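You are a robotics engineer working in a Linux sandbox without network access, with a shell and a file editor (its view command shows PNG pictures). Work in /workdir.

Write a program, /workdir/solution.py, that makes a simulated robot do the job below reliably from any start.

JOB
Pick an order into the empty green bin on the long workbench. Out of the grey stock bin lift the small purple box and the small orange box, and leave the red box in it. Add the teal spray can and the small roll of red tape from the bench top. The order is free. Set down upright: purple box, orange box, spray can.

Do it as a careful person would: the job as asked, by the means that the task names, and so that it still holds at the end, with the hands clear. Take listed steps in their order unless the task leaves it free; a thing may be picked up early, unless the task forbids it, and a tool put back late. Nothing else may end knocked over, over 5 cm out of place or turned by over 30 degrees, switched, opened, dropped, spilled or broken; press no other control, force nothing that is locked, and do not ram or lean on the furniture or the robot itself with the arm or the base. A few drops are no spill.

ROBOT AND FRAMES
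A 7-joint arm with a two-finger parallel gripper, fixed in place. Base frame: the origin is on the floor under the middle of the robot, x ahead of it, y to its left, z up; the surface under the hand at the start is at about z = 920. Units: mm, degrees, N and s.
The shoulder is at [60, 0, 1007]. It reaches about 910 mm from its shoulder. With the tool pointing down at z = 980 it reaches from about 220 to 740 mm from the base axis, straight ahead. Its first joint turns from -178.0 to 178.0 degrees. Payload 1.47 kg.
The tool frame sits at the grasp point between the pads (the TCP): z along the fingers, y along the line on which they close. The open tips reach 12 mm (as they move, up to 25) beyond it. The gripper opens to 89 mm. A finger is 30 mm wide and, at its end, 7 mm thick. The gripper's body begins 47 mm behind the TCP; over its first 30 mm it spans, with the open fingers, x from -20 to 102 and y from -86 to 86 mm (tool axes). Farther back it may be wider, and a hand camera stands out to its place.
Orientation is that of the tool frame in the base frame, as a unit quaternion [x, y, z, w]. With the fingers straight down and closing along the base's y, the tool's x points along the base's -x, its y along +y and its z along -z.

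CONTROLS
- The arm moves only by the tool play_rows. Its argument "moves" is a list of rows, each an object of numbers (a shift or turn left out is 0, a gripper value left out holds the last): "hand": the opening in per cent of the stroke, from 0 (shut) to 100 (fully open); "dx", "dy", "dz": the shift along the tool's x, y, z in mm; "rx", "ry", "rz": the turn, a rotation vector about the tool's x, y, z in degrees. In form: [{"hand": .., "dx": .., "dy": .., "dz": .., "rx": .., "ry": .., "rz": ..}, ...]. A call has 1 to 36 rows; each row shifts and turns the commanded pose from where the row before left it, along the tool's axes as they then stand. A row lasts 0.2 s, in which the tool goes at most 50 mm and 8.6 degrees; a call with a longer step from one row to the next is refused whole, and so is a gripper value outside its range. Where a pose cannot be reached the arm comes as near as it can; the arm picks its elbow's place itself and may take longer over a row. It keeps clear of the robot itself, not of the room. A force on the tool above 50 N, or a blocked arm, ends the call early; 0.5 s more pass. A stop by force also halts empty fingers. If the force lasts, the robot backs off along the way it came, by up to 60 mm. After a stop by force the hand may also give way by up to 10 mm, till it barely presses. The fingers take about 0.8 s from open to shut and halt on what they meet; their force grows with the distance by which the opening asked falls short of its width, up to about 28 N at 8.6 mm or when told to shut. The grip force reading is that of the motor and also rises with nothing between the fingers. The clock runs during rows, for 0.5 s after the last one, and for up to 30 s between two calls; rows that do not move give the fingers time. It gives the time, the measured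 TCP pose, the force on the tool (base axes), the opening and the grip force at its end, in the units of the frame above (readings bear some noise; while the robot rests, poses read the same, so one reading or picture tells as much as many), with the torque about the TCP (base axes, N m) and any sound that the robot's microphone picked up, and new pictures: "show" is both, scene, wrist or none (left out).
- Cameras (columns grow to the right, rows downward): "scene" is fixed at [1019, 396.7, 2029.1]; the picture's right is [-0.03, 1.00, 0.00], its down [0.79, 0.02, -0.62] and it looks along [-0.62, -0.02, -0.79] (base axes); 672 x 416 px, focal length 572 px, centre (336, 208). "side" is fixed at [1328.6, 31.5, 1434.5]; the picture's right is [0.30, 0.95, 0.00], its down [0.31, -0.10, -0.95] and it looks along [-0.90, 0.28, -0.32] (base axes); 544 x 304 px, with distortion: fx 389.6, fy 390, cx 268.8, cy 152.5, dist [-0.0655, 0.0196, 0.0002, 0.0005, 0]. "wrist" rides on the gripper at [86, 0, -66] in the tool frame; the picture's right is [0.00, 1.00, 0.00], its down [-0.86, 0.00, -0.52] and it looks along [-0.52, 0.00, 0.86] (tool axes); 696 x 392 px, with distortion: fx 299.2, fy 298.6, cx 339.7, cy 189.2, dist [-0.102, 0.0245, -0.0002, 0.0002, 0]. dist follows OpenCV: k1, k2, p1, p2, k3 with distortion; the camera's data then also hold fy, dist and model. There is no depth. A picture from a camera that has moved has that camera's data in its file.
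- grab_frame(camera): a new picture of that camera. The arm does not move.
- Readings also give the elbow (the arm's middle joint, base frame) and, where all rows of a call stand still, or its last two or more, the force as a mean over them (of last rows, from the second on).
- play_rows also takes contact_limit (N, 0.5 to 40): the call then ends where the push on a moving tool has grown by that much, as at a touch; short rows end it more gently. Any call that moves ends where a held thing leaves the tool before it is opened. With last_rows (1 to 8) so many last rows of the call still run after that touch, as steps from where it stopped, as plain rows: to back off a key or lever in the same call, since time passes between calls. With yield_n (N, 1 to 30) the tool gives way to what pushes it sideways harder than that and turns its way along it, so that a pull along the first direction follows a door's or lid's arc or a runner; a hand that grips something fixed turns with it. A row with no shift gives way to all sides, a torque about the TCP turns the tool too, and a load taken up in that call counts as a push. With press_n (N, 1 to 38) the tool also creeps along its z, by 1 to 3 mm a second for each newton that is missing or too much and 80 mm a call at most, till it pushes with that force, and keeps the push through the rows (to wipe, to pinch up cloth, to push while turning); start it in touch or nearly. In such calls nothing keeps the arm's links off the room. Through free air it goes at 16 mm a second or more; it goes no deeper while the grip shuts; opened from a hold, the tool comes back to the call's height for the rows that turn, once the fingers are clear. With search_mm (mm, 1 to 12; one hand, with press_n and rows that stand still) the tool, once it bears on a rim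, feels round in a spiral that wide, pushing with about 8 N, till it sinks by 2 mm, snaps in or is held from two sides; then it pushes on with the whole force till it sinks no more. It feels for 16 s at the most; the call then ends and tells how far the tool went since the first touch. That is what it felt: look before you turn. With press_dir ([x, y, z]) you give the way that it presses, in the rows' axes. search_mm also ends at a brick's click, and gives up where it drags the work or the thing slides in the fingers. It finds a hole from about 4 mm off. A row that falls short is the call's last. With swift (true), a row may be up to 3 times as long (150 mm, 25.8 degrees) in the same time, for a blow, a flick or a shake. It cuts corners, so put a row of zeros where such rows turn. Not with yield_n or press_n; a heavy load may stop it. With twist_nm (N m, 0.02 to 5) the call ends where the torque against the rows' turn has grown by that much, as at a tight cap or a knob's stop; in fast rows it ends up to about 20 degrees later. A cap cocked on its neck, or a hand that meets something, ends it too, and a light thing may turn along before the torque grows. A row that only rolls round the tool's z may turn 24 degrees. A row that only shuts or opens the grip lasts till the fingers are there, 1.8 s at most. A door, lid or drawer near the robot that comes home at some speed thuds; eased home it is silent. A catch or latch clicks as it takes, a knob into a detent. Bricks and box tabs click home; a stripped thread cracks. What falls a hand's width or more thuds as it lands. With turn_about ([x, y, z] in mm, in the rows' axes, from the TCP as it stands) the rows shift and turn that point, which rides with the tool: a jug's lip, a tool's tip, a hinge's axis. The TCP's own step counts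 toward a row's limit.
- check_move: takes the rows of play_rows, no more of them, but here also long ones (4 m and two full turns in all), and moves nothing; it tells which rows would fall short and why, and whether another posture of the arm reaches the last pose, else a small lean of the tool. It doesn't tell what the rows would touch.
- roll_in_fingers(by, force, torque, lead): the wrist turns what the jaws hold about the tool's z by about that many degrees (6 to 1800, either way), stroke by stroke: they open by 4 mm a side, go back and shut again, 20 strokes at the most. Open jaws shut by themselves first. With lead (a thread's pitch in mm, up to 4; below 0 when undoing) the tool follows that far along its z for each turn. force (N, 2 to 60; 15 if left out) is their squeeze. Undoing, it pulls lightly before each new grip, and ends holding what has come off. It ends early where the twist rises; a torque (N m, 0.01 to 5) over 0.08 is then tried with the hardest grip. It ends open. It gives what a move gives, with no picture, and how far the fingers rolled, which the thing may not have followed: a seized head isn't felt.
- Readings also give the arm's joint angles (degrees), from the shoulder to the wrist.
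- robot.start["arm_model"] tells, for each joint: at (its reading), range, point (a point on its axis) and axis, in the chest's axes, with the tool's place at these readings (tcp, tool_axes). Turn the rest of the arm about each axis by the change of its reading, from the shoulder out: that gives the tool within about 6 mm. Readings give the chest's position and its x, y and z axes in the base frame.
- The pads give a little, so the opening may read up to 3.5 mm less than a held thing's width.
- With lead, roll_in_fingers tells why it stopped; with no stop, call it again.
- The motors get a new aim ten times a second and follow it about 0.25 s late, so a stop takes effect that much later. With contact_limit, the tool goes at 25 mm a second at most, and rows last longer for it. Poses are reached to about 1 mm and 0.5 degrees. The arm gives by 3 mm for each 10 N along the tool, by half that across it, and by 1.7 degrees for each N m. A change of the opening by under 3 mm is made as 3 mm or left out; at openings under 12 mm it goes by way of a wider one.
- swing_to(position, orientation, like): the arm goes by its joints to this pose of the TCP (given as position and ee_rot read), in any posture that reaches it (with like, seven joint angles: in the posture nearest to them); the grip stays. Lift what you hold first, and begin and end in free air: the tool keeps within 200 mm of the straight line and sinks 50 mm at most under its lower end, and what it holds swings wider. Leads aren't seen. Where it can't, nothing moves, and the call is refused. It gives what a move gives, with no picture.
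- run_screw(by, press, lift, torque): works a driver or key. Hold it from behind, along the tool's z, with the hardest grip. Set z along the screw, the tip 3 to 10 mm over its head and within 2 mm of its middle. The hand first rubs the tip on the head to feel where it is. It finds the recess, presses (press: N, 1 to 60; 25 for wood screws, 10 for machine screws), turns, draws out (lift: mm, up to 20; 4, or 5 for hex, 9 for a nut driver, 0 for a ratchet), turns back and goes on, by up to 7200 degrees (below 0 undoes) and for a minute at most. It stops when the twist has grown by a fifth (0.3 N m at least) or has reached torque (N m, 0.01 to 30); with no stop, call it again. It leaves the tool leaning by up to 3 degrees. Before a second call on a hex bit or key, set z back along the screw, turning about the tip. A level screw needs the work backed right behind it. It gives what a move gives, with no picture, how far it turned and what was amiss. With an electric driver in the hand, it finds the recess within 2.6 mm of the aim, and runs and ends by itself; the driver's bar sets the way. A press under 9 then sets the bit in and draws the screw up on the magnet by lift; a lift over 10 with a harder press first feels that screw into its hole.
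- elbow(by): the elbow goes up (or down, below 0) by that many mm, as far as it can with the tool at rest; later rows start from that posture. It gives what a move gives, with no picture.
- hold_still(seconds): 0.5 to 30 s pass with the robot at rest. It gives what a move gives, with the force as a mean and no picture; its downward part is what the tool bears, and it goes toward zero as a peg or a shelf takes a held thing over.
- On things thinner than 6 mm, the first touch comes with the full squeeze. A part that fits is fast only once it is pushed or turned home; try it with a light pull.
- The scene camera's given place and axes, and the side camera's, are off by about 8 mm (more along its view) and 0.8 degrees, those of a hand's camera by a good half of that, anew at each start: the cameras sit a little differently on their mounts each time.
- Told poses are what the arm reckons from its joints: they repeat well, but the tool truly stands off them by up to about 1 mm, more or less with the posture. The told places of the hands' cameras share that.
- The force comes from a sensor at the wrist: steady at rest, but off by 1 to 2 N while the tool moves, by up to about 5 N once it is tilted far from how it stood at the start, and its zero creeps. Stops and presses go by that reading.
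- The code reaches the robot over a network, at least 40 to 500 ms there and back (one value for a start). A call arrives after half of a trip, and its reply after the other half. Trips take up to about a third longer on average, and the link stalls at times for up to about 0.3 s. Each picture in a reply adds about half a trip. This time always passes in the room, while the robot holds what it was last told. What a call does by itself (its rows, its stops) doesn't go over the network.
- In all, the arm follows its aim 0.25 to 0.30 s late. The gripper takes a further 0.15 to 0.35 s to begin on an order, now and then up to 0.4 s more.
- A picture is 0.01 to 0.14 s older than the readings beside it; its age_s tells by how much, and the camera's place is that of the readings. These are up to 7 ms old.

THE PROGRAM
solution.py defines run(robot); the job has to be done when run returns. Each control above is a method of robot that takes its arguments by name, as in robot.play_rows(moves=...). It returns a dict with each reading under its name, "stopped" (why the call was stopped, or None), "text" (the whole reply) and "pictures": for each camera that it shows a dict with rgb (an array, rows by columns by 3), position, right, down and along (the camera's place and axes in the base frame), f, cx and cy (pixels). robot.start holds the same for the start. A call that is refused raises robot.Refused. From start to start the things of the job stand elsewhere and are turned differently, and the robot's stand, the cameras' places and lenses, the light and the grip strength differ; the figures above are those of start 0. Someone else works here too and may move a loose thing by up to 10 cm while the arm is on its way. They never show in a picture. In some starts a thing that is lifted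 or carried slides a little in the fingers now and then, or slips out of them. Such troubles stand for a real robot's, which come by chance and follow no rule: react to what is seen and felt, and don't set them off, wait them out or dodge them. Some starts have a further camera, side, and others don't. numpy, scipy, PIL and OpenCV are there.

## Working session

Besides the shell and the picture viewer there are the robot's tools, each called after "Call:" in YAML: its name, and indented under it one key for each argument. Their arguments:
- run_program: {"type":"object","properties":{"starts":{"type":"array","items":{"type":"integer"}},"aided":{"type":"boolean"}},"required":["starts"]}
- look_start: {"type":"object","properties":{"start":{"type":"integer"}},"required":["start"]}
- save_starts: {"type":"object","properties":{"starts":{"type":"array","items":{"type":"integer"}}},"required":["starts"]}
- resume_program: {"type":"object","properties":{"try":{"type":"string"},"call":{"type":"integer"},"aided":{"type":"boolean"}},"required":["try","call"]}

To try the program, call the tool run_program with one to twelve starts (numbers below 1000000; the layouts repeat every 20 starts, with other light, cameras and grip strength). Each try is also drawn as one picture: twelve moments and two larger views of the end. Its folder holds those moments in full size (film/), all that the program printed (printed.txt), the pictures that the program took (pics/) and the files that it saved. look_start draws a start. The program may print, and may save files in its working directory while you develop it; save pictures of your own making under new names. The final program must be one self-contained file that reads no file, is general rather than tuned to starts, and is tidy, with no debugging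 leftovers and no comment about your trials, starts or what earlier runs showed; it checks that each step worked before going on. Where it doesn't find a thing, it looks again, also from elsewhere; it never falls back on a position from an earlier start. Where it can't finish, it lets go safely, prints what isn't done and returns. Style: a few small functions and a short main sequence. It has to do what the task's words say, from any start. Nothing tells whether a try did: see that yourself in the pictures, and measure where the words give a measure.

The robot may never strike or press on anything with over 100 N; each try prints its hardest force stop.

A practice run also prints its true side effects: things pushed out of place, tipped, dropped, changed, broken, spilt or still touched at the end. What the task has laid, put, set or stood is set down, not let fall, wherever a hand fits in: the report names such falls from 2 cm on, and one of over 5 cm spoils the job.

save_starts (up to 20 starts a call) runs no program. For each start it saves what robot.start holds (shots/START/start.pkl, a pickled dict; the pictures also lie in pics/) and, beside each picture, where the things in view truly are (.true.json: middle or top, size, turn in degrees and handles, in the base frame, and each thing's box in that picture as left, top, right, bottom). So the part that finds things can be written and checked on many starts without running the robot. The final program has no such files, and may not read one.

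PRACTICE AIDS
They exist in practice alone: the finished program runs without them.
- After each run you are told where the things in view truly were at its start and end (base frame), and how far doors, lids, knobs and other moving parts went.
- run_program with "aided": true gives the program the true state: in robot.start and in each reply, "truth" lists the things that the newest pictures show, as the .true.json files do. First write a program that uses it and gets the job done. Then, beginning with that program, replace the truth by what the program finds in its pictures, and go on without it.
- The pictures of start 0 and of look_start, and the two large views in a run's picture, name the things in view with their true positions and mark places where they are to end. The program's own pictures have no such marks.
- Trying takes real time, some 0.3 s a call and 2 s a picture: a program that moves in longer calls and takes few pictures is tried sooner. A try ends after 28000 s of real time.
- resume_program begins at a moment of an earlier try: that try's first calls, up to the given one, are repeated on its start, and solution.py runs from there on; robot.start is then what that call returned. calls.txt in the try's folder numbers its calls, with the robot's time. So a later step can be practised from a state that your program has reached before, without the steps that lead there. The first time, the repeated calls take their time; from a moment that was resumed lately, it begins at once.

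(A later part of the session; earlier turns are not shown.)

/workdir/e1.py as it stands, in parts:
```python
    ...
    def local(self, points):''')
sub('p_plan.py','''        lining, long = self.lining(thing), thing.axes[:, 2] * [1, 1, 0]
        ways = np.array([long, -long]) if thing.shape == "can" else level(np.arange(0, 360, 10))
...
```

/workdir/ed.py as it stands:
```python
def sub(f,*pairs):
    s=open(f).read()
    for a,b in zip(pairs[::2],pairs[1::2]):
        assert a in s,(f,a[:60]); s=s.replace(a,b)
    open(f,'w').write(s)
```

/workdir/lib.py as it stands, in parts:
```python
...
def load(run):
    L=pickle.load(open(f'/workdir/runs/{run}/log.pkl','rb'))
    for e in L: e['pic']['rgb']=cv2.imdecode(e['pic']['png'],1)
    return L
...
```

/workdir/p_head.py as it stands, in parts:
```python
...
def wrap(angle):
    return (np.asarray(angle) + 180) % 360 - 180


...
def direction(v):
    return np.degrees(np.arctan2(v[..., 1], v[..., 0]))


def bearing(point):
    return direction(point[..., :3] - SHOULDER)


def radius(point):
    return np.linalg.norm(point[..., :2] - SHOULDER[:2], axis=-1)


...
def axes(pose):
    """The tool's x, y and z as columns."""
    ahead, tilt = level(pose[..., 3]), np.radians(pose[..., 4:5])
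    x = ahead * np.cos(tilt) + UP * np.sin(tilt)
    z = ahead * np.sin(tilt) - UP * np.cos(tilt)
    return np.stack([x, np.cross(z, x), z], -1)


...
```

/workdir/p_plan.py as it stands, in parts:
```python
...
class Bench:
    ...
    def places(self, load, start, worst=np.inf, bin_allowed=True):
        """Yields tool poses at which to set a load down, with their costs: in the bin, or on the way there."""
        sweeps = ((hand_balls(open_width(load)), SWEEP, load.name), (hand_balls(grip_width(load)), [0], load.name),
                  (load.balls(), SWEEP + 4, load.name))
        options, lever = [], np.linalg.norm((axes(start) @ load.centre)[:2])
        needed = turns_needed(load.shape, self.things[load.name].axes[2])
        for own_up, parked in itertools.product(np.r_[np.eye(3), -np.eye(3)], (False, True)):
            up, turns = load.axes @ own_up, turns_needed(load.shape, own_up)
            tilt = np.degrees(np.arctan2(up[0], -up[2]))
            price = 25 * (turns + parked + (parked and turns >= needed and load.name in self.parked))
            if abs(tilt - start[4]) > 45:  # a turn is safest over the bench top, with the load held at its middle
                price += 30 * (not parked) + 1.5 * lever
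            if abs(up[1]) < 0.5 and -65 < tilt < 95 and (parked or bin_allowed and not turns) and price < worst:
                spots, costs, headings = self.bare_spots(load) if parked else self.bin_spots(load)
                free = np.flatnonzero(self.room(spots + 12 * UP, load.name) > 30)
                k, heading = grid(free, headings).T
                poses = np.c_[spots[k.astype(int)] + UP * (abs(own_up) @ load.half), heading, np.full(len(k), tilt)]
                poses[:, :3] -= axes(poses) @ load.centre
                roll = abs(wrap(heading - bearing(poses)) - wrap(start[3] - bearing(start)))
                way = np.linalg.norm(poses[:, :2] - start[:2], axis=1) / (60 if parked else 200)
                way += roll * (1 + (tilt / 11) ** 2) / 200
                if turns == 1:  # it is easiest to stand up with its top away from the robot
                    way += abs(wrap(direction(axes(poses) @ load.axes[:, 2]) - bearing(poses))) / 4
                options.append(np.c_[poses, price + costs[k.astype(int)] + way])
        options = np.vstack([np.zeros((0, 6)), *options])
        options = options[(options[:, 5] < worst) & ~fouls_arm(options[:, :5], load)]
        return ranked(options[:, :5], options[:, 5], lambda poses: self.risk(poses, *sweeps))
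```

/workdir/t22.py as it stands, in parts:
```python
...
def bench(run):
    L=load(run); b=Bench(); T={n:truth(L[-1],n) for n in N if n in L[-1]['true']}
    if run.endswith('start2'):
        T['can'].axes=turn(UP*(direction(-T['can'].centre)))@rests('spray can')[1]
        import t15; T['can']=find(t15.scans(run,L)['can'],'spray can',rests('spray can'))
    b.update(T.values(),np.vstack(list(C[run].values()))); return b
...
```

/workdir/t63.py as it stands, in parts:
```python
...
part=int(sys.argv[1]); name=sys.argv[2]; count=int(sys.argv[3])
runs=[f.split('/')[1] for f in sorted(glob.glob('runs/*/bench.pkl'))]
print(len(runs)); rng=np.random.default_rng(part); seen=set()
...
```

```bash
cd /workdir; nproc; python - <<'E'
from ed import sub
sub('p_plan.py',
'''                if turns == 1:  # it is easiest to stand up with its top away from the robot
                    way += abs(wrap(direction(axes(poses) @ load.axes[:, 2]) - bearing(poses))) / 4
''','''                if turns == 1:  # it is easiest to stand up near the robot, with its top away from it
                    way += abs(wrap(direction(axes(poses) @ load.axes[:, 2]) - bearing(poses))) / 4
                    way += np.maximum(radius(poses) - 550, 0) / 4
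''')
s=open('t63.py').read()
s=s.replace("runs=[f.split('/')[1] for f in sorted(glob.glob('runs/*/bench.pkl'))]","runs=[f.split('/')[1] for f in sorted(glob.glob('runs/0[23]*/bench.pkl'))]\nif len(sys.argv)>4:\n    for f in ('p_reach_045.txt','p_plan_045.txt'): exec(open(f).read())")
open('t63.py','w').write(s)
E
export OMP_NUM_THREADS=1
for p in 0 1; do timeout 540 python t63.py $p 'spray can' 3 > v/a$p.txt & timeout 540 python t63.py $p 'spray can' 3 old > v/b$p.txt & done; wait
for k in a b; do echo $k; cat v/${k}0.txt v/${k}1.txt | cut -c1-3 | sort | uniq -c;  grep -h BAD v/${k}0.txt v/${k}1.txt | cut -c1-170; done
```

```text
2
a
      2 32
      7 BAD
     44 OK 
BAD 022_start28 [672. 379.] bin0 top-152 up[1. 0. 0.]: NOGRASP 2s
BAD 022_start28 [522. 448.] bin1 top-82 up[1. 0. 0.]: NOGRASP 5s
BAD 021_start39 [660. 406.] bin0 top-97 up[ 1. -0.  0.]: NOGRASP 0s
BAD 031_start201 [466. 370.] bin1 top-99 up[1. 0. 0.]: NOGRASP 5s
BAD 030_start203 [379. 649.] bin0 top-84 up[1. 0. 0.]: NOGRASP 0s
BAD 022_start29 [380. 230.] bin1 top98 up[ 1. -0.  0.]: NOGRASP 5s
BAD 022_start20 [534. 548.] bin0 top-102 up[1. 0. 0.]: NOGRASP 0s
b
      2 32
      7 BAD
     44 OK 
BAD 022_start28 [672. 379.] bin0 top-152 up[1. 0. 0.]: NOGRASP 2s
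BAD 022_start28 [522. 448.] bin1 top-82 up[1. 0. 0.]: NOGRASP 5s
BAD 021_start39 [660. 406.] bin0 top-97 up[ 1. -0.  0.]: NOGRASP 0s
BAD 031_start201 [466. 370.] bin1 top-99 up[1. 0. 0.]: NOGRASP 5s
BAD 030_start203 [379. 649.] bin0 top-84 up[1. 0. 0.]: NOGRASP 0s
BAD 022_start29 [380. 230.] bin1 top98 up[ 1. -0.  0.]: NOGRASP 5s
BAD 022_start20 [534. 548.] bin0 top-102 up[1. 0. 0.]: NOGRASP 0s
```

```bash
cd /workdir && cat mk.sh && wc -l p_*.py && sh mk.sh && awk 'length>120' solution.py; ls runs | tail -20
```

```text
cat p_head.py p_vision.py p_reach.py p_plan.py p_job.py $1 $2 > solution.py; python -m pyflakes solution.py 2>/dev/null | head; python -c "import solution"
  205 p_head.py
  385 p_job.py
  254 p_plan.py
   87 p_reach.py
  269 p_vision.py
 1200 total
044_start276
044_start277
044_start278
044_start279
044_start280
044_start281
044_start282
044_start283
044_start284
045_start282
046_start282
047_start2
048_start2
049_start282
050_start281
050_start282
050_start286
050_start302
050_start306
050_start322
```

```bash
cd /workdir && cat p_head.py p_reach.py
```

```text
"""Picks an order (two boxes, a spray can, a roll of tape) into the green bin.

Things are found by fitting their outlines to colour masks, other clutter by stereo
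from the wrist camera. A tool pose is (x, y, z, heading, tilt): heading is the direction
of the hand's camera side, and tilt swings the fingers from straight down toward it.
Units are mm and degrees.
"""
import heapq
import itertools
from contextlib import suppress
from copy import copy
from dataclasses import dataclass, replace
from functools import cache

import cv2
import numpy as np
from scipy import ndimage, optimize
from scipy.spatial import cKDTree
from scipy.spatial.transform import Rotation

BENCH, FLOOR, RIM = 920.0, 923.0, 1040.0  # heights of the bench top, a bin's floor and its rim
WALL = 6.0                                # thickness of a bin's wall
SHOULDER = np.array([60.0, 0.0, 1007.0])
FOLD, REACH = 230.0, 644.0                # least and greatest distance from the shoulder to the wrist
OPENING = 89.0
CAMERA, CAMERA_LEAN = [86, 0, -66], 31    # the hand's camera in the tool frame
EYE = 1390.0                              # height from which the bench is looked over
HOVER = 160.0                             # height over its place from which a load is lowered
SWEEP = np.arange(0, 151, 24)             # heights at which a way down or up is checked
TILTS = np.arange(-60, 81, 5)
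LEANS = [[0, 30, 0], [0, 60, 0], [30, 0, 0], [60, 0, 0]]  # turns from which a leaning thing is sought
PRESS_WIDTH = 12.0                        # opening with which the fingertips press on a thing
CELL, CORNER, CELLS = 8, np.array([-600, -904, BENCH]), np.array([220, 250, 64])  # the grid that maps clutter
MAST, MAST_HEAD = [-88, 168], [-75, 190, 1535]
UP = np.array([0.0, 0.0, 1.0])
ORDER = ("tape", "purple box", "orange box", "spray can")
SLOTS = {"tape": (27, 0), "box": (35, 70), "can": (-48, 0)}  # best places, across and along the green bin
RANDOM = np.random.default_rng(0)


# length, width, height and corner radius
SIZES = {"bin": (206, 306, 120, 15), "box": (90, 60, 85, 0), "can": (66, 66, 200, 33), "tape": (60, 60, 19, 30)}
# Shape, colour, the heights and insets of the rings that it is drawn from, and from the bottom up
# which bands between them have that colour (X: all round, w: wide sides, e: ends, .: nowhere).
KINDS = {"green bin": ("bin", "green", (-60, 60), (4, 0), "XXX"),
         "grey bin": ("bin", "grey", (-60, 60), (4, 0), "XXX"),
         "red box": ("box", "red", (-42.5, -10, 32.5, 42.5), 0, "X.wXX"),
         "purple box": ("box", "purple", (-42.5, -5, 32.5, 42.5), 0, "Xw.eX"),
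         "orange box": ("box", "orange", (-42.5, -10, 32.5, 42.5), 0, "X.wXX"),
         "spray can": ("can", "teal", (-100, -88, -35, 54, 99), (0, 1.5, 1.5, 2.5, 4.5), "..X.XX"),
         "tape": ("tape", "red", (-9.5, -9.5, 9.5, 9.5), (11, 0, 0, 11), ".XXX.")}
# middle hue, half of the hue range and least saturation
COLOURS = {"green": (117, 31, 0.35), "teal": (173, 21, 0.33), "purple": (263, 30, 0.25),
           "orange": (20, 8, 0.56), "red": (-2, 14, 0.5)}


# ---------------------------------------------------------------- geometry

def wrap(angle):
    return (np.asarray(angle) + 180) % 360 - 180


def unit(v):
    return v / np.maximum(np.linalg.norm(v, axis=-1, keepdims=True), 1e-9)


def level(angle):
    """The level unit vector in this direction."""
    a = np.radians(angle)
    return np.stack([np.cos(a), np.sin(a), 0 * a], -1)


def direction(v):
    return np.degrees(np.arctan2(v[..., 1], v[..., 0]))


def bearing(point):
    return direction(point[..., :3] - SHOULDER)


def radius(point):
    return np.linalg.norm(point[..., :2] - SHOULDER[:2], axis=-1)


def turn(vector):
    return Rotation.from_rotvec(vector, degrees=True).as_matrix()


def outside(a, b):
    """The distance from a corner, given the distances from its two sides."""
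    return np.hypot(np.maximum(a, 0), np.maximum(b, 0)) + np.minimum(np.maximum(a, b), 0)


def grid(*values):
    return np.stack(np.meshgrid(*values, indexing="ij"), -1).reshape(-1, len(values)).astype(float)


def axes(pose):
    """The tool's x, y and z as columns."""
    ahead, tilt = level(pose[..., 3]), np.radians(pose[..., 4:5])
    x = ahead * np.cos(tilt) + UP * np.sin(tilt)
    z = ahead * np.sin(tilt) - UP * np.cos(tilt)
    return np.stack([x, np.cross(z, x), z], -1)


def rests(name):
    """The ways a thing can rest: upright, on its end, on its side and upside down."""
    return turn([[0, 0, 0], [0, 90, 0], [90, 0, 0], [180, 0, 0]])[:{"bin": 1, "box": 4}.get(KINDS[name][0], 2)]


@cache
def rings(name):
    """A thing's surface about its middle, as rings of points from the bottom up."""
    shape, _, heights, insets, _ = KINDS[name]
    length, width, _, corner = SIZES[shape]
    count = {"box": 4, "bin": 12}.get(shape, 24)
    outward = level((np.arange(count) + 0.5) * 360 / count)
    ring = np.sign(outward) * [length / 2 - corner, width / 2 - corner, 0] + corner * outward
    stack = np.array([ring + UP * z - outward * inset for z, inset in np.broadcast(heights, insets)])
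    return np.r_[stack[:1] * UP, stack, stack[-1:] * UP]


@cache
def borders(name):
    """Points where a thing's colour may end in a picture.

    Each has its place, its piece of the border, its face's normal, and the normal of the
    face beyond the border if that has the colour too.
    """
    here, beside = rings(name), np.roll(rings(name), -1, axis=1)
    corners = np.stack([here[:-1], beside[:-1], beside[1:], here[1:]], 2)
    normals = unit(np.cross(corners[:, :, 2] - corners[:, :, 0], corners[:, :, 3] - corners[:, :, 1]))
    paint = np.array(list(KINDS[name][4]))[:, None]
    normals *= ((paint == "X") | (paint == np.where(abs(normals[..., 1]) > 0.9, "w", "e")))[..., None]
    samples = []
    for (band, side), (k, (up, on)) in itertools.product(np.argwhere(normals.any(-1)),
                                                         enumerate(((-1, 0), (0, 1), (1, 0), (0, -1)))):
        start, end = corners[band, side, [k, (k + 1) % 4]]
        count = int(np.ceil(np.linalg.norm(end - start) / (22 if "bin" in name else 12)))
        beyond = normals[(band + up) % len(normals), (side + on) % normals.shape[1]]
        if beyond @ normals[band, side] < 0.9999:
            samples += [(start + (end - start) * (i + 0.5) / count, (end - start) / count, normals[band, side], beyond)
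                        for i in range(count)]
    return np.array(samples).transpose(1, 0, 2)


@dataclass
class Thing:
    name: str
    centre: np.ndarray
    axes: np.ndarray
    score: float = 0.0

    @property
    def shape(self):
        return KINDS[self.name][0]

    @property
    def half(self):
        return np.array(SIZES[self.shape][:3]) / 2

    @property
    def height(self):
        return 2 * abs(self.axes[2]) @ self.half

    @property
    def lengthwise(self):
        """The longest of its level axes, from its middle to its end."""
        k = np.argmax(self.half * (abs(self.axes[2]) < 0.5))
        return self.axes[:, k] * self.half[k]

    def local(self, points):
        return (points - self.centre) @ self.axes

    def in_hand(self, pose):
        """The thing in the frame of the tool at this pose."""
        return replace(self, centre=(self.centre - pose[:3]) @ axes(pose), axes=axes(pose).T @ self.axes)

    def carried(self, pose):
        """The thing, given in the tool frame, with the tool at this pose."""
        return replace(self, centre=pose[:3] + axes(pose) @ self.centre, axes=axes(pose) @ self.axes)

    def squared(self, k):
        """The thing, turned so that the nearest of its axes lies along axis k of the frame."""
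        own = self.axes[:, np.argmax(abs(self.axes[k]))]
        return replace(self, axes=Rotation.align_vectors(np.eye(3)[k] * own[k], own)[0].as_matrix() @ self.axes)

    def balls(self):
        """Small balls that line it from within."""
        points = self.centre + grid(*(np.linspace(-h, h, int(h / 7) + 2) for h in self.half)) @ self.axes.T
        depth = -self.distance(points)
        return np.c_[points, depth][(depth > -0.1) & (depth < 10)]

    def holds(self, points):
        """Whether the points lie within it, or just over or under it."""
        return (abs(self.local(points)) < self.half + 20 * UP).all(-1)

    def distance(self, points):
        """How far the points are from it, or from its walls if it is a bin."""
        corner = SIZES[self.shape][3]
        x, y, z = np.moveaxis(abs(self.local(points)) - self.half + [corner, corner, 0], -1, 0)
        side = outside(x, y) - corner
        return outside(abs(side + WALL / 2) - WALL / 2 if self.shape == "bin" else side, z)




# ---------------------------------------------------------------- the hand and the arm

@cache
def hand_balls(width):
    """Balls (x, y, z and radius in the tool frame) that fill the hand at this opening."""
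    pad, tip = width / 2, np.interp(width, [30, 61, 76, 89], [24.5, 20.5, 17, 12])
    knuckle = [0, np.interp(width, [0, 30, 61, 89], [45, 58, 71, 80]),
               np.interp(width, [0, 30, 61, 89], [-42, -47, -57, -70]), 8]
    side = np.vstack([grid([-11.5, 0, 11.5], [pad + 3.5], tip - np.arange(3.5, 42, 11), [3.5]),
                      grid([0], [pad + 8], tip - np.arange(14, 42, 8), [5]), grid([-7, 7], [pad + 10], [tip - 45], [8]),
                      np.linspace([0, pad + 14, tip - 50, 8], knuckle, 4), np.linspace(knuckle, [0, 45, -85, 8], 3),
                      grid([-10, 5, 20], [10, 41], [-59], [12]), grid([-12, 14], [10, 32], [-85, -112, -140], [21]),
                      grid([-48], [8], [-86, -116], [10]), grid([86, 97], [4], [-71, -87], [11])])
    return np.vstack([side, side * [1, -1, 1, 1], grid([0], [0], [-165, -190, -215, -247], [42]),
                      np.linspace([40, 0, -118, 8], [78, 0, -94, 8], 3)])


def wrist(poses):
    """Where the forearm ends."""
    fingers, out = axes(poses)[..., 2], level(bearing(poses)) + 0.36 * UP
    return poses[..., :3] - 247 * fingers - 76 * unit(out - fingers * (out * fingers).sum(-1, keepdims=True))


def stretch(poses):
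    return np.linalg.norm(wrist(poses) - SHOULDER, axis=-1)


def elbow(poses):
    along, distance = unit(wrist(poses) - SHOULDER), stretch(poses)[..., None]
    cosine = np.clip((298 ** 2 + distance ** 2 - 351 ** 2) / (2 * 298 * distance), -1, 1)
    return SHOULDER + 298 * (cosine * along + np.sqrt(1 - cosine ** 2) * unit(UP - along * along[..., 2:]))


def forearm(poses):
    """Points from the wrist to the elbow. With the fingers pointing outward, the wrist may swing round their line."""
    line = np.linspace(wrist(poses), elbow(poses), 6, axis=1)
    ring = poses[:, None, :3] + (88 * level(np.arange(0, 360, 30)) - 247 * UP) @ axes(poses).swapaxes(1, 2)
    outward = (axes(poses)[..., 2] * level(bearing(poses))).sum(1) > 0.65
    return np.hstack([line, np.where(outward[:, None, None], ring, line[:, :1])])


def fouls_arm(poses, load):
    """Whether a load, given in the tool frame, comes near the robot's own forearm."""
    return load.distance((forearm(poses) - poses[:, None, :3]) @ axes(poses)).min(1) < 95


def within_reach(poses):
    """The poses, drawn in toward the robot as far as they have to be."""
    poses = np.array(poses, float)
    for _ in range(8):
        poses[..., :3] -= level(bearing(poses)) * np.maximum(stretch(poses) - REACH, 0)[..., None]
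    return poses


def apart(a, b):
    """How far two poses differ, in mm or in degrees."""
    return max(np.linalg.norm(a[:3] - b[:3]), *abs(wrap(a[3:] - b[3:])))


def raised(poses, by):
    return within_reach(poses + np.multiply.outer(by, [0, 0, 1, 0, 0]))


def climb(pose, start, end, step=20):
    """Poses from one height over a pose to another."""
    return raised(pose, np.linspace(start, end, int(abs(end - start) / step) + 2)[1:])


def between(start, goal):
    """Poses from start to goal, going round the robot and easing in and out."""
    ends = np.array([start, goal])
    polar = np.c_[bearing(ends), radius(ends), ends[:, 2], wrap(ends[:, 3] - bearing(ends)), ends[:, 4]]
    swing, out, up, roll, tilt = change = polar[1] - polar[0]
    length = np.linalg.norm([np.radians(swing) * radius(ends).max(), out, up])
    count = int(max(length / 35, np.hypot(abs(swing) + abs(roll), tilt) / 7)) + 1
    around, out, up, roll, tilt = (polar[0] + np.outer(np.r_[np.arange(count) + 0.5, count] / count, change)).T
    return within_reach(np.c_[SHOULDER[:2] + level(around)[:, :2] * out[:, None], up, around + roll, tilt])


def viewpoint(spot, twist=0, farthest=540):
    """A pose high over the bench from which the hand's camera looks at this spot."""
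    heading, back = bearing(spot) + twist, radius(spot) - np.clip(radius(spot), 340, farthest)
    eye = np.r_[spot[:2] - back * level(heading)[:2], EYE]
    pose = np.r_[eye, heading, CAMERA_LEAN + np.degrees(np.arctan2(back, EYE - spot[2]))]
    return within_reach(pose - np.r_[axes(pose) @ CAMERA, 0, 0])
```

```bash
cd /workdir && cat p_plan.py
```

```text
# ---------------------------------------------------------------- planning

def ranked(poses, costs, risk):
    """Yields costs and poses, the cheapest first and each orientation once; risks are added as needed."""
    roll, queue, given = abs(wrap(poses[:, 3] - bearing(poses))), [], set()
    slack = np.minimum(REACH - stretch(poses), (stretch(poses) - FOLD) / 2)
    sideways = abs(np.sin(np.radians(roll)) * np.sin(np.radians(poses[:, 4])))
    costs = costs + roll / 60 + 8 * sideways ** 2 + np.maximum(25 - slack, 0) / 10 + np.maximum(-30 - poses[:, 4], 0)
    waiting = [k for k in np.argsort(-costs) if roll[k] < 165 and slack[k] > 0 and sideways[k] < 0.6]
    while waiting or queue:
        if queue and not (waiting and costs[waiting[-1]] < queue[0][0]):
            cost, k = heapq.heappop(queue)
            if tuple(poses[k, 3:]) not in given:
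                given.add(tuple(poses[k, 3:]))
                yield cost, poses[k]
        else:
            batch, waiting[-40:] = waiting[-40:], []
            for cost, k in zip(costs[batch] + risk(poses[batch]), batch):
                if cost < np.inf:
                    heapq.heappush(queue, (cost, k))


def grip_width(load):
    """How wide a thing, given in the tool frame, is between the pads."""
    return 2 * load.half[np.argmax(abs(load.axes[1]))]


def open_width(load):
    return min(grip_width(load) + 14, OPENING)


def turns_needed(shape, up):
    """How many quarter turns in the hand set a thing upright; up is given in its own axes."""
    if shape == "tape" or up[2] > 0.98:
        return 0
    return 2 if up[2] < -0.7 or shape == "box" and abs(up[1]) > 0.7 else 1


def holds(thing):
    """Yields, for each pair of sides by which a thing can be gripped, tool poses and their costs."""
    flat = thing.squared(2)
    up, deepest = thing.axes @ flat.axes[2], min(flat.height - 23, 35)
    lying_round = thing.shape != "box" and abs(thing.axes[2, 2]) < 0.7
    depths = np.arange(deepest, 22 if lying_round else min(deepest - 7, -2), -3)
    sides = thing.axes.T[(abs(thing.axes[2]) < 0.35) & (2 * thing.half < OPENING)]
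    options = [(direction(side) + np.array([90, -90]), np.linspace(-0.8, 0.8, 9) * thing.half.max()) for side in sides]
    if thing.shape != "box" and abs(thing.axes[2, 2]) > 0.99:
        options = [(bearing(thing.centre) + np.arange(0, 360, 6), [0, -6, -12])]
    for headings, shifts in options:
        shift, depth, heading, tilt = grid(shifts, depths, headings, TILTS).T
        points = thing.centre + np.outer(flat.height / 2 - depth, up)
        points += np.cross(level(heading + 90), up) * shift[:, None]
        yield np.c_[points, heading, tilt], (deepest - depth) / 2 + abs(tilt) / 7 + abs(shift) / 2


def clutter_field(points):
    """Distances to the clutter on the grid. It is taken as solid under these points and across small holes."""
    tops, cells = np.zeros(CELLS[:2], np.uint8), np.clip(np.round((points - CORNER) / CELL), 0, CELLS - 2).astype(int)
    np.maximum.at(tops, tuple(cells[:, :2].T), cells[:, 2].astype(np.uint8))
    tops = cv2.morphologyEx(tops, cv2.MORPH_CLOSE, cv2.getStructuringElement(cv2.MORPH_ELLIPSE, (7, 7)))
    tops = cv2.medianBlur(tops, 3)
    free = np.arange(CELLS[2]) > np.where(tops, tops, -1.0)[..., None]
    free[0, 0] = False
    return CELL * ndimage.distance_transform_edt(free)


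class Bench:
    """What is known of the bench: the things of the job, points on its top, and points on all other clutter."""

    def __init__(self):
        self.things, self.top, self.clutter = {}, np.zeros((0, 2)), np.zeros((0, 3))
        self.field, self.parked = clutter_field(self.clutter), set()

    def update(self, things, points=np.zeros((0, 3))):
        self.things.update({thing.name: self.settled(thing) for thing in things})
        self.top = np.r_[self.top, points[abs(points[:, 2] - BENCH) < 12, :2]]
        points = np.r_[self.clutter, points[points[:, 2] > BENCH + 35]]
        for thing in self.things.values():
            points = points[(thing.distance(points) > 20) & ~thing.holds(points)]
        if not np.array_equal(points, self.clutter):
            self.clutter, self.field = points, clutter_field(points)

    def bins(self):
        return [thing for thing in self.things.values() if thing.shape == "bin"]

    def in_bin(self, points):
        return np.any([box.holds(points) for box in self.bins()], 0)

    def settled(self, thing):
        """The thing resting flat on the bench top or in a bin, if it nearly does."""
        if thing.shape in ("can", "tape"):
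            tilt = np.degrees(np.arccos(-thing.axes[2, 2].clip(-1, 1)))
            thing = replace(thing, axes=axes(np.r_[0, 0, 0, direction(thing.axes[:, 2]), tilt]))
        flat = thing.squared(2)
        rise = (FLOOR if self.in_bin(thing.centre) else BENCH) + flat.height / 2 - thing.centre[2]
        nearly = thing.shape != "bin" and abs(thing.axes[2]).max() > 0.985 and abs(rise) < 12
        return replace(flat, centre=thing.centre + rise * UP) if nearly else thing

    def contents(self):
        """The things of the order that are in the green bin."""
        return [thing for thing in self.things.values()
                if thing.name in ORDER and self.things["green bin"].holds(thing.centre)]

    def room(self, points, skip=None, radii=0):
        """How far balls are from everything but the thing to skip. Clutter points scatter, so they give a little."""
        cells = np.moveaxis((points - CORNER) / CELL, -1, 0)
        clutter = ndimage.map_coordinates(self.field, cells, order=1, mode="nearest") - radii
        known = [thing.distance(points) - radii for thing in self.things.values() if thing.name != skip]
        return np.min([clutter + 0.5 * np.clip(3 - clutter, 0, 99), *known], 0)

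    def lining(self, thing, margin=0):
        """A thing's balls, grown by a margin but drawn back from whatever it now touches."""
        balls = thing.balls()
        return np.c_[balls[:, :3], np.minimum(balls[:, 3] + margin, self.room(balls[:, :3], thing.name) - 10)]

    def gaps(self, poses, balls, skip=None):
        """The least room at each pose round the forearm and the balls, which ride with the tool."""
        points = np.hstack([poses[:, None, :3] + balls[..., :3] @ axes(poses).swapaxes(1, 2), forearm(poses)])
        radii = np.full(points.shape[:2], 52.0)
        radii[:, :balls.shape[-2]] = balls[..., 3]
        mast = np.minimum(np.linalg.norm(points[..., :2] - MAST, axis=-1) - 30,
                          np.linalg.norm(points - MAST_HEAD, axis=-1) - 110)
        return np.min([self.room(points, skip, radii), 4 * (points[..., 2] - radii - BENCH),
                       np.interp(mast - radii, [-100, 60], [0, 50])], axis=(0, 2))

    def risk(self, poses, *sweeps):
        """The cost of passing close by things. A sweep is balls, their heights over the poses and a thing to skip."""
        gaps = np.full(len(poses), 12.0)
        for balls, heights, skip in sweeps:
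            for height in heights:
                left = gaps > 0
                mine = balls[left] if balls.ndim > 2 else balls
                gaps[left] = np.minimum(gaps[left], self.gaps(raised(poses[left], height), mine, skip))
        return np.where(gaps > 0, (12 - gaps) ** 2 / 15 + 12 / np.maximum(gaps, 0.1) - 1, np.inf)

    def routes(self, start, goal, hover, load):
        """Yields ways to a height over the goal, the best first, as three legs: up, across and down."""
        balls = np.vstack([hand_balls(grip_width(load)), load.balls()]) if load else hand_balls(OPENING)
        lowest, ways = min(start[2], goal[2] + hover), []
        for height in np.arange(lowest - 50 * (lowest > 1200), max(lowest, 1400) + 1, 25):
            across = between(raised(start, height - start[2]), raised(goal, height - goal[2]))
            gap = self.gaps(across, balls, load and load.name).min()
            detour = abs(height - start[2]) + abs(height - goal[2] - hover)
            if gap > 0 and not (load and fouls_arm(across, load).any()):
                ways.append((detour / 40 - height / 1000 + max(45 - gap, 0) ** 2 / 15, height, across))
        for _, height, across in sorted(ways)[:4]:
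            yield climb(start, 0, height - start[2]), across, climb(goal, height - goal[2], hover)

    def grasps(self, thing):
        """Yields ways to take hold of a thing, with their costs."""
        lining = self.lining(thing, 10)

        def risk(poses):
            load, balls = thing.in_hand(poses[0]), np.tile(lining, (len(poses), 1, 1))
            balls[..., :3] = (balls[..., :3] - poses[:, None, :3]) @ axes(poses)
            shut = np.vstack([hand_balls(grip_width(load)) * [1, inward, 1, 1] for inward in (1, 0.8)])
            return self.risk(poses, (hand_balls(open_width(load)), SWEEP, None),
                             (shut, [0], thing.name), (balls, SWEEP[1:], thing.name))

        return heapq.merge(*(ranked(poses, costs, risk) for poses, costs in holds(thing)), key=lambda pair: pair[0])

    def open_spots(self, thing, worst):
        """Yields shifts along the surface that take a thing to where a grasp costs less than worst."""
        lining = self.lining(thing)
        ways = level(direction(thing.lengthwise) + np.arange(0, 360, 180 if thing.shape == "can" else 10))
        shifts = np.multiply.outer(np.arange(10, 331, 10), ways)
        clear = self.room(lining[:, :3] + shifts[:, :, None], thing.name, lining[:, 3]).min(2) > 2
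        shifts = shifts[np.cumprod(clear, axis=0) > 0]
        ends = (thing.centre + shifts) * [1, 1, 0] + BENCH * UP
        plain = [pose for poses, costs in holds(thing) for pose in poses[costs < costs.min() + 0.1]]
        gaps = [self.gaps(pose + np.c_[shifts, 0 * shifts[:, :2]], hand_balls(OPENING), thing.name) for pose in plain]
        costs = self.crowding(ends, thing.name) + np.linalg.norm(shifts, axis=1) / 100 - np.minimum(np.max(gaps, 0), 15)
        safe = self.is_bare(ends, 40) | self.in_bin(ends)
        for shift in shifts[safe][np.argsort(costs[safe])[:24:3]]:
            moved = replace(thing, centre=thing.centre + shift)
            trial = copy(self)
            trial.things = {**self.things, thing.name: moved}
            if next(trial.grasps(moved), [np.inf])[0] < worst:
                yield shift

    def presses(self, thing, shift):
        """Yields poses at which the fingertips press on top of a thing and can take it along by this shift."""
        along, heading, tilt = grid(np.linspace(-0.85, 0.85, 9), np.arange(0, 360, 10), np.arange(10, 61, 5)).T
        points = thing.centre + np.outer(along, thing.lengthwise) + UP * thing.height / 2
        poses, balls = np.c_[points, heading, tilt], hand_balls(PRESS_WIDTH)
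        poses[:, :3] -= axes(poses) @ [-15, 0, 24.5]

        def risk(starts):
            return np.max([self.risk(starts + np.r_[shift * k / 8, 0, 0], (balls, [0] if k % 8 else SWEEP, thing.name))
                           for k in range(9)], 0)

        return ranked(poses, tilt / 10 + abs(along) * (4 if thing.shape == "can" else 20), risk)

    def drags(self, thing, worst):
        """Yields pairs of such a pose and such a shift."""
        for shift in self.open_spots(thing, worst):
            yield from ((pose, shift) for _, pose in itertools.islice(self.presses(thing, shift), 3))

    def is_bare(self, spots, size):
        """Whether bare bench top was seen near the spots, and at least this far all round them."""
        ways = level(np.arange(0, 360, 2))[:, :2].T
        within = (spots[:, :2] @ ways + size < np.percentile(self.top @ ways, 98.5, axis=0)).all(1)
        return within & (cKDTree(self.top).query(spots[:, :2], 10)[0][:, -1] < 60)

    def crowding(self, spots, skip):
        """The cost of spots on the bench top as places at which to take hold of a thing."""
        hemmed_in = 10 - np.minimum(self.room(spots + 70 * UP, skip), 150) / 15
        return hemmed_in + abs(radius(spots) - 450) / 50 + 4 * ~self.is_bare(spots, 120)

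    def bin_spots(self, load):
        """Spots on the green bin's floor, their costs, and the headings from which to choose."""
        box, flat = self.things["green bin"], grid(np.arange(-60, 61, 4), np.arange(-112, 113, 7))
        side = sum(box.local(thing.centre)[0] for thing in self.contents() if thing.name != load.name)
        across = flat[:, 0] * np.sign(side) if side else abs(flat[:, 0])
        costs = np.linalg.norm(np.c_[across, abs(flat[:, 1])] - SLOTS[load.shape], axis=1) / 8
        spots = box.centre * [1, 1, 0] + flat @ box.axes[:, :2].T + UP * FLOOR
        return spots, costs, direction(box.axes[:, 0]) + np.arange(0, 360, 90 if load.shape == "box" else 15)

    def bare_spots(self, load):
        """The same for free spots on the bench top, where a thing can be put down to be taken anew."""
        spots = grid(np.arange(-580, 731, 30), np.arange(-670, 671, 30), [BENCH])
        spots = spots[self.is_bare(spots, 70) & (abs(radius(spots) - 490) < 190)]
        return spots, self.crowding(spots, load.name), np.arange(0, 360, 15)

    def places(self, load, start, worst=np.inf, bin_allowed=True):
        """Yields tool poses at which to set a load down, with their costs: in the bin, or on the way there."""
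        sweeps = ((hand_balls(open_width(load)), SWEEP, load.name), (hand_balls(grip_width(load)), [0], load.name),
                  (load.balls(), SWEEP + 4, load.name))
        options, lever = [], np.linalg.norm((axes(start) @ load.centre)[:2])
        needed = turns_needed(load.shape, self.things[load.name].axes[2])
        for own_up, parked in itertools.product(np.r_[np.eye(3), -np.eye(3)], (False, True)):
            up, turns = load.axes @ own_up, turns_needed(load.shape, own_up)
            tilt = np.degrees(np.arctan2(up[0], -up[2]))
            price = 25 * (turns + parked + (parked and turns >= needed and load.name in self.parked))
            if abs(tilt - start[4]) > 45:  # a turn is safest over the bench top, with the load held at its middle
                price += 30 * (not parked) + 1.5 * lever
            if abs(up[1]) < 0.5 and -65 < tilt < 95 and (parked or bin_allowed and not turns) and price < worst:
                spots, costs, headings = self.bare_spots(load) if parked else self.bin_spots(load)
                free = np.flatnonzero(self.room(spots + 12 * UP, load.name) > 30)
                k, heading = grid(free, headings).T
                poses = np.c_[spots[k.astype(int)] + UP * (abs(own_up) @ load.half), heading, np.full(len(k), tilt)]
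                poses[:, :3] -= axes(poses) @ load.centre
                roll = abs(wrap(heading - bearing(poses)) - wrap(start[3] - bearing(start)))
                way = np.linalg.norm(poses[:, :2] - start[:2], axis=1) / (60 if parked else 200)
                way += roll * (1 + (tilt / 11) ** 2) / 200
                if turns == 1:  # it is easiest to stand up near the robot, with its top away from it
                    way += abs(wrap(direction(axes(poses) @ load.axes[:, 2]) - bearing(poses))) / 4
                    way += np.maximum(radius(poses) - 550, 0) / 4
                options.append(np.c_[poses, price + costs[k.astype(int)] + way])
        options = np.vstack([np.zeros((0, 6)), *options])
        options = options[(options[:, 5] < worst) & ~fouls_arm(options[:, :5], load)]
        return ranked(options[:, :5], options[:, 5], lambda poses: self.risk(poses, *sweeps))
```

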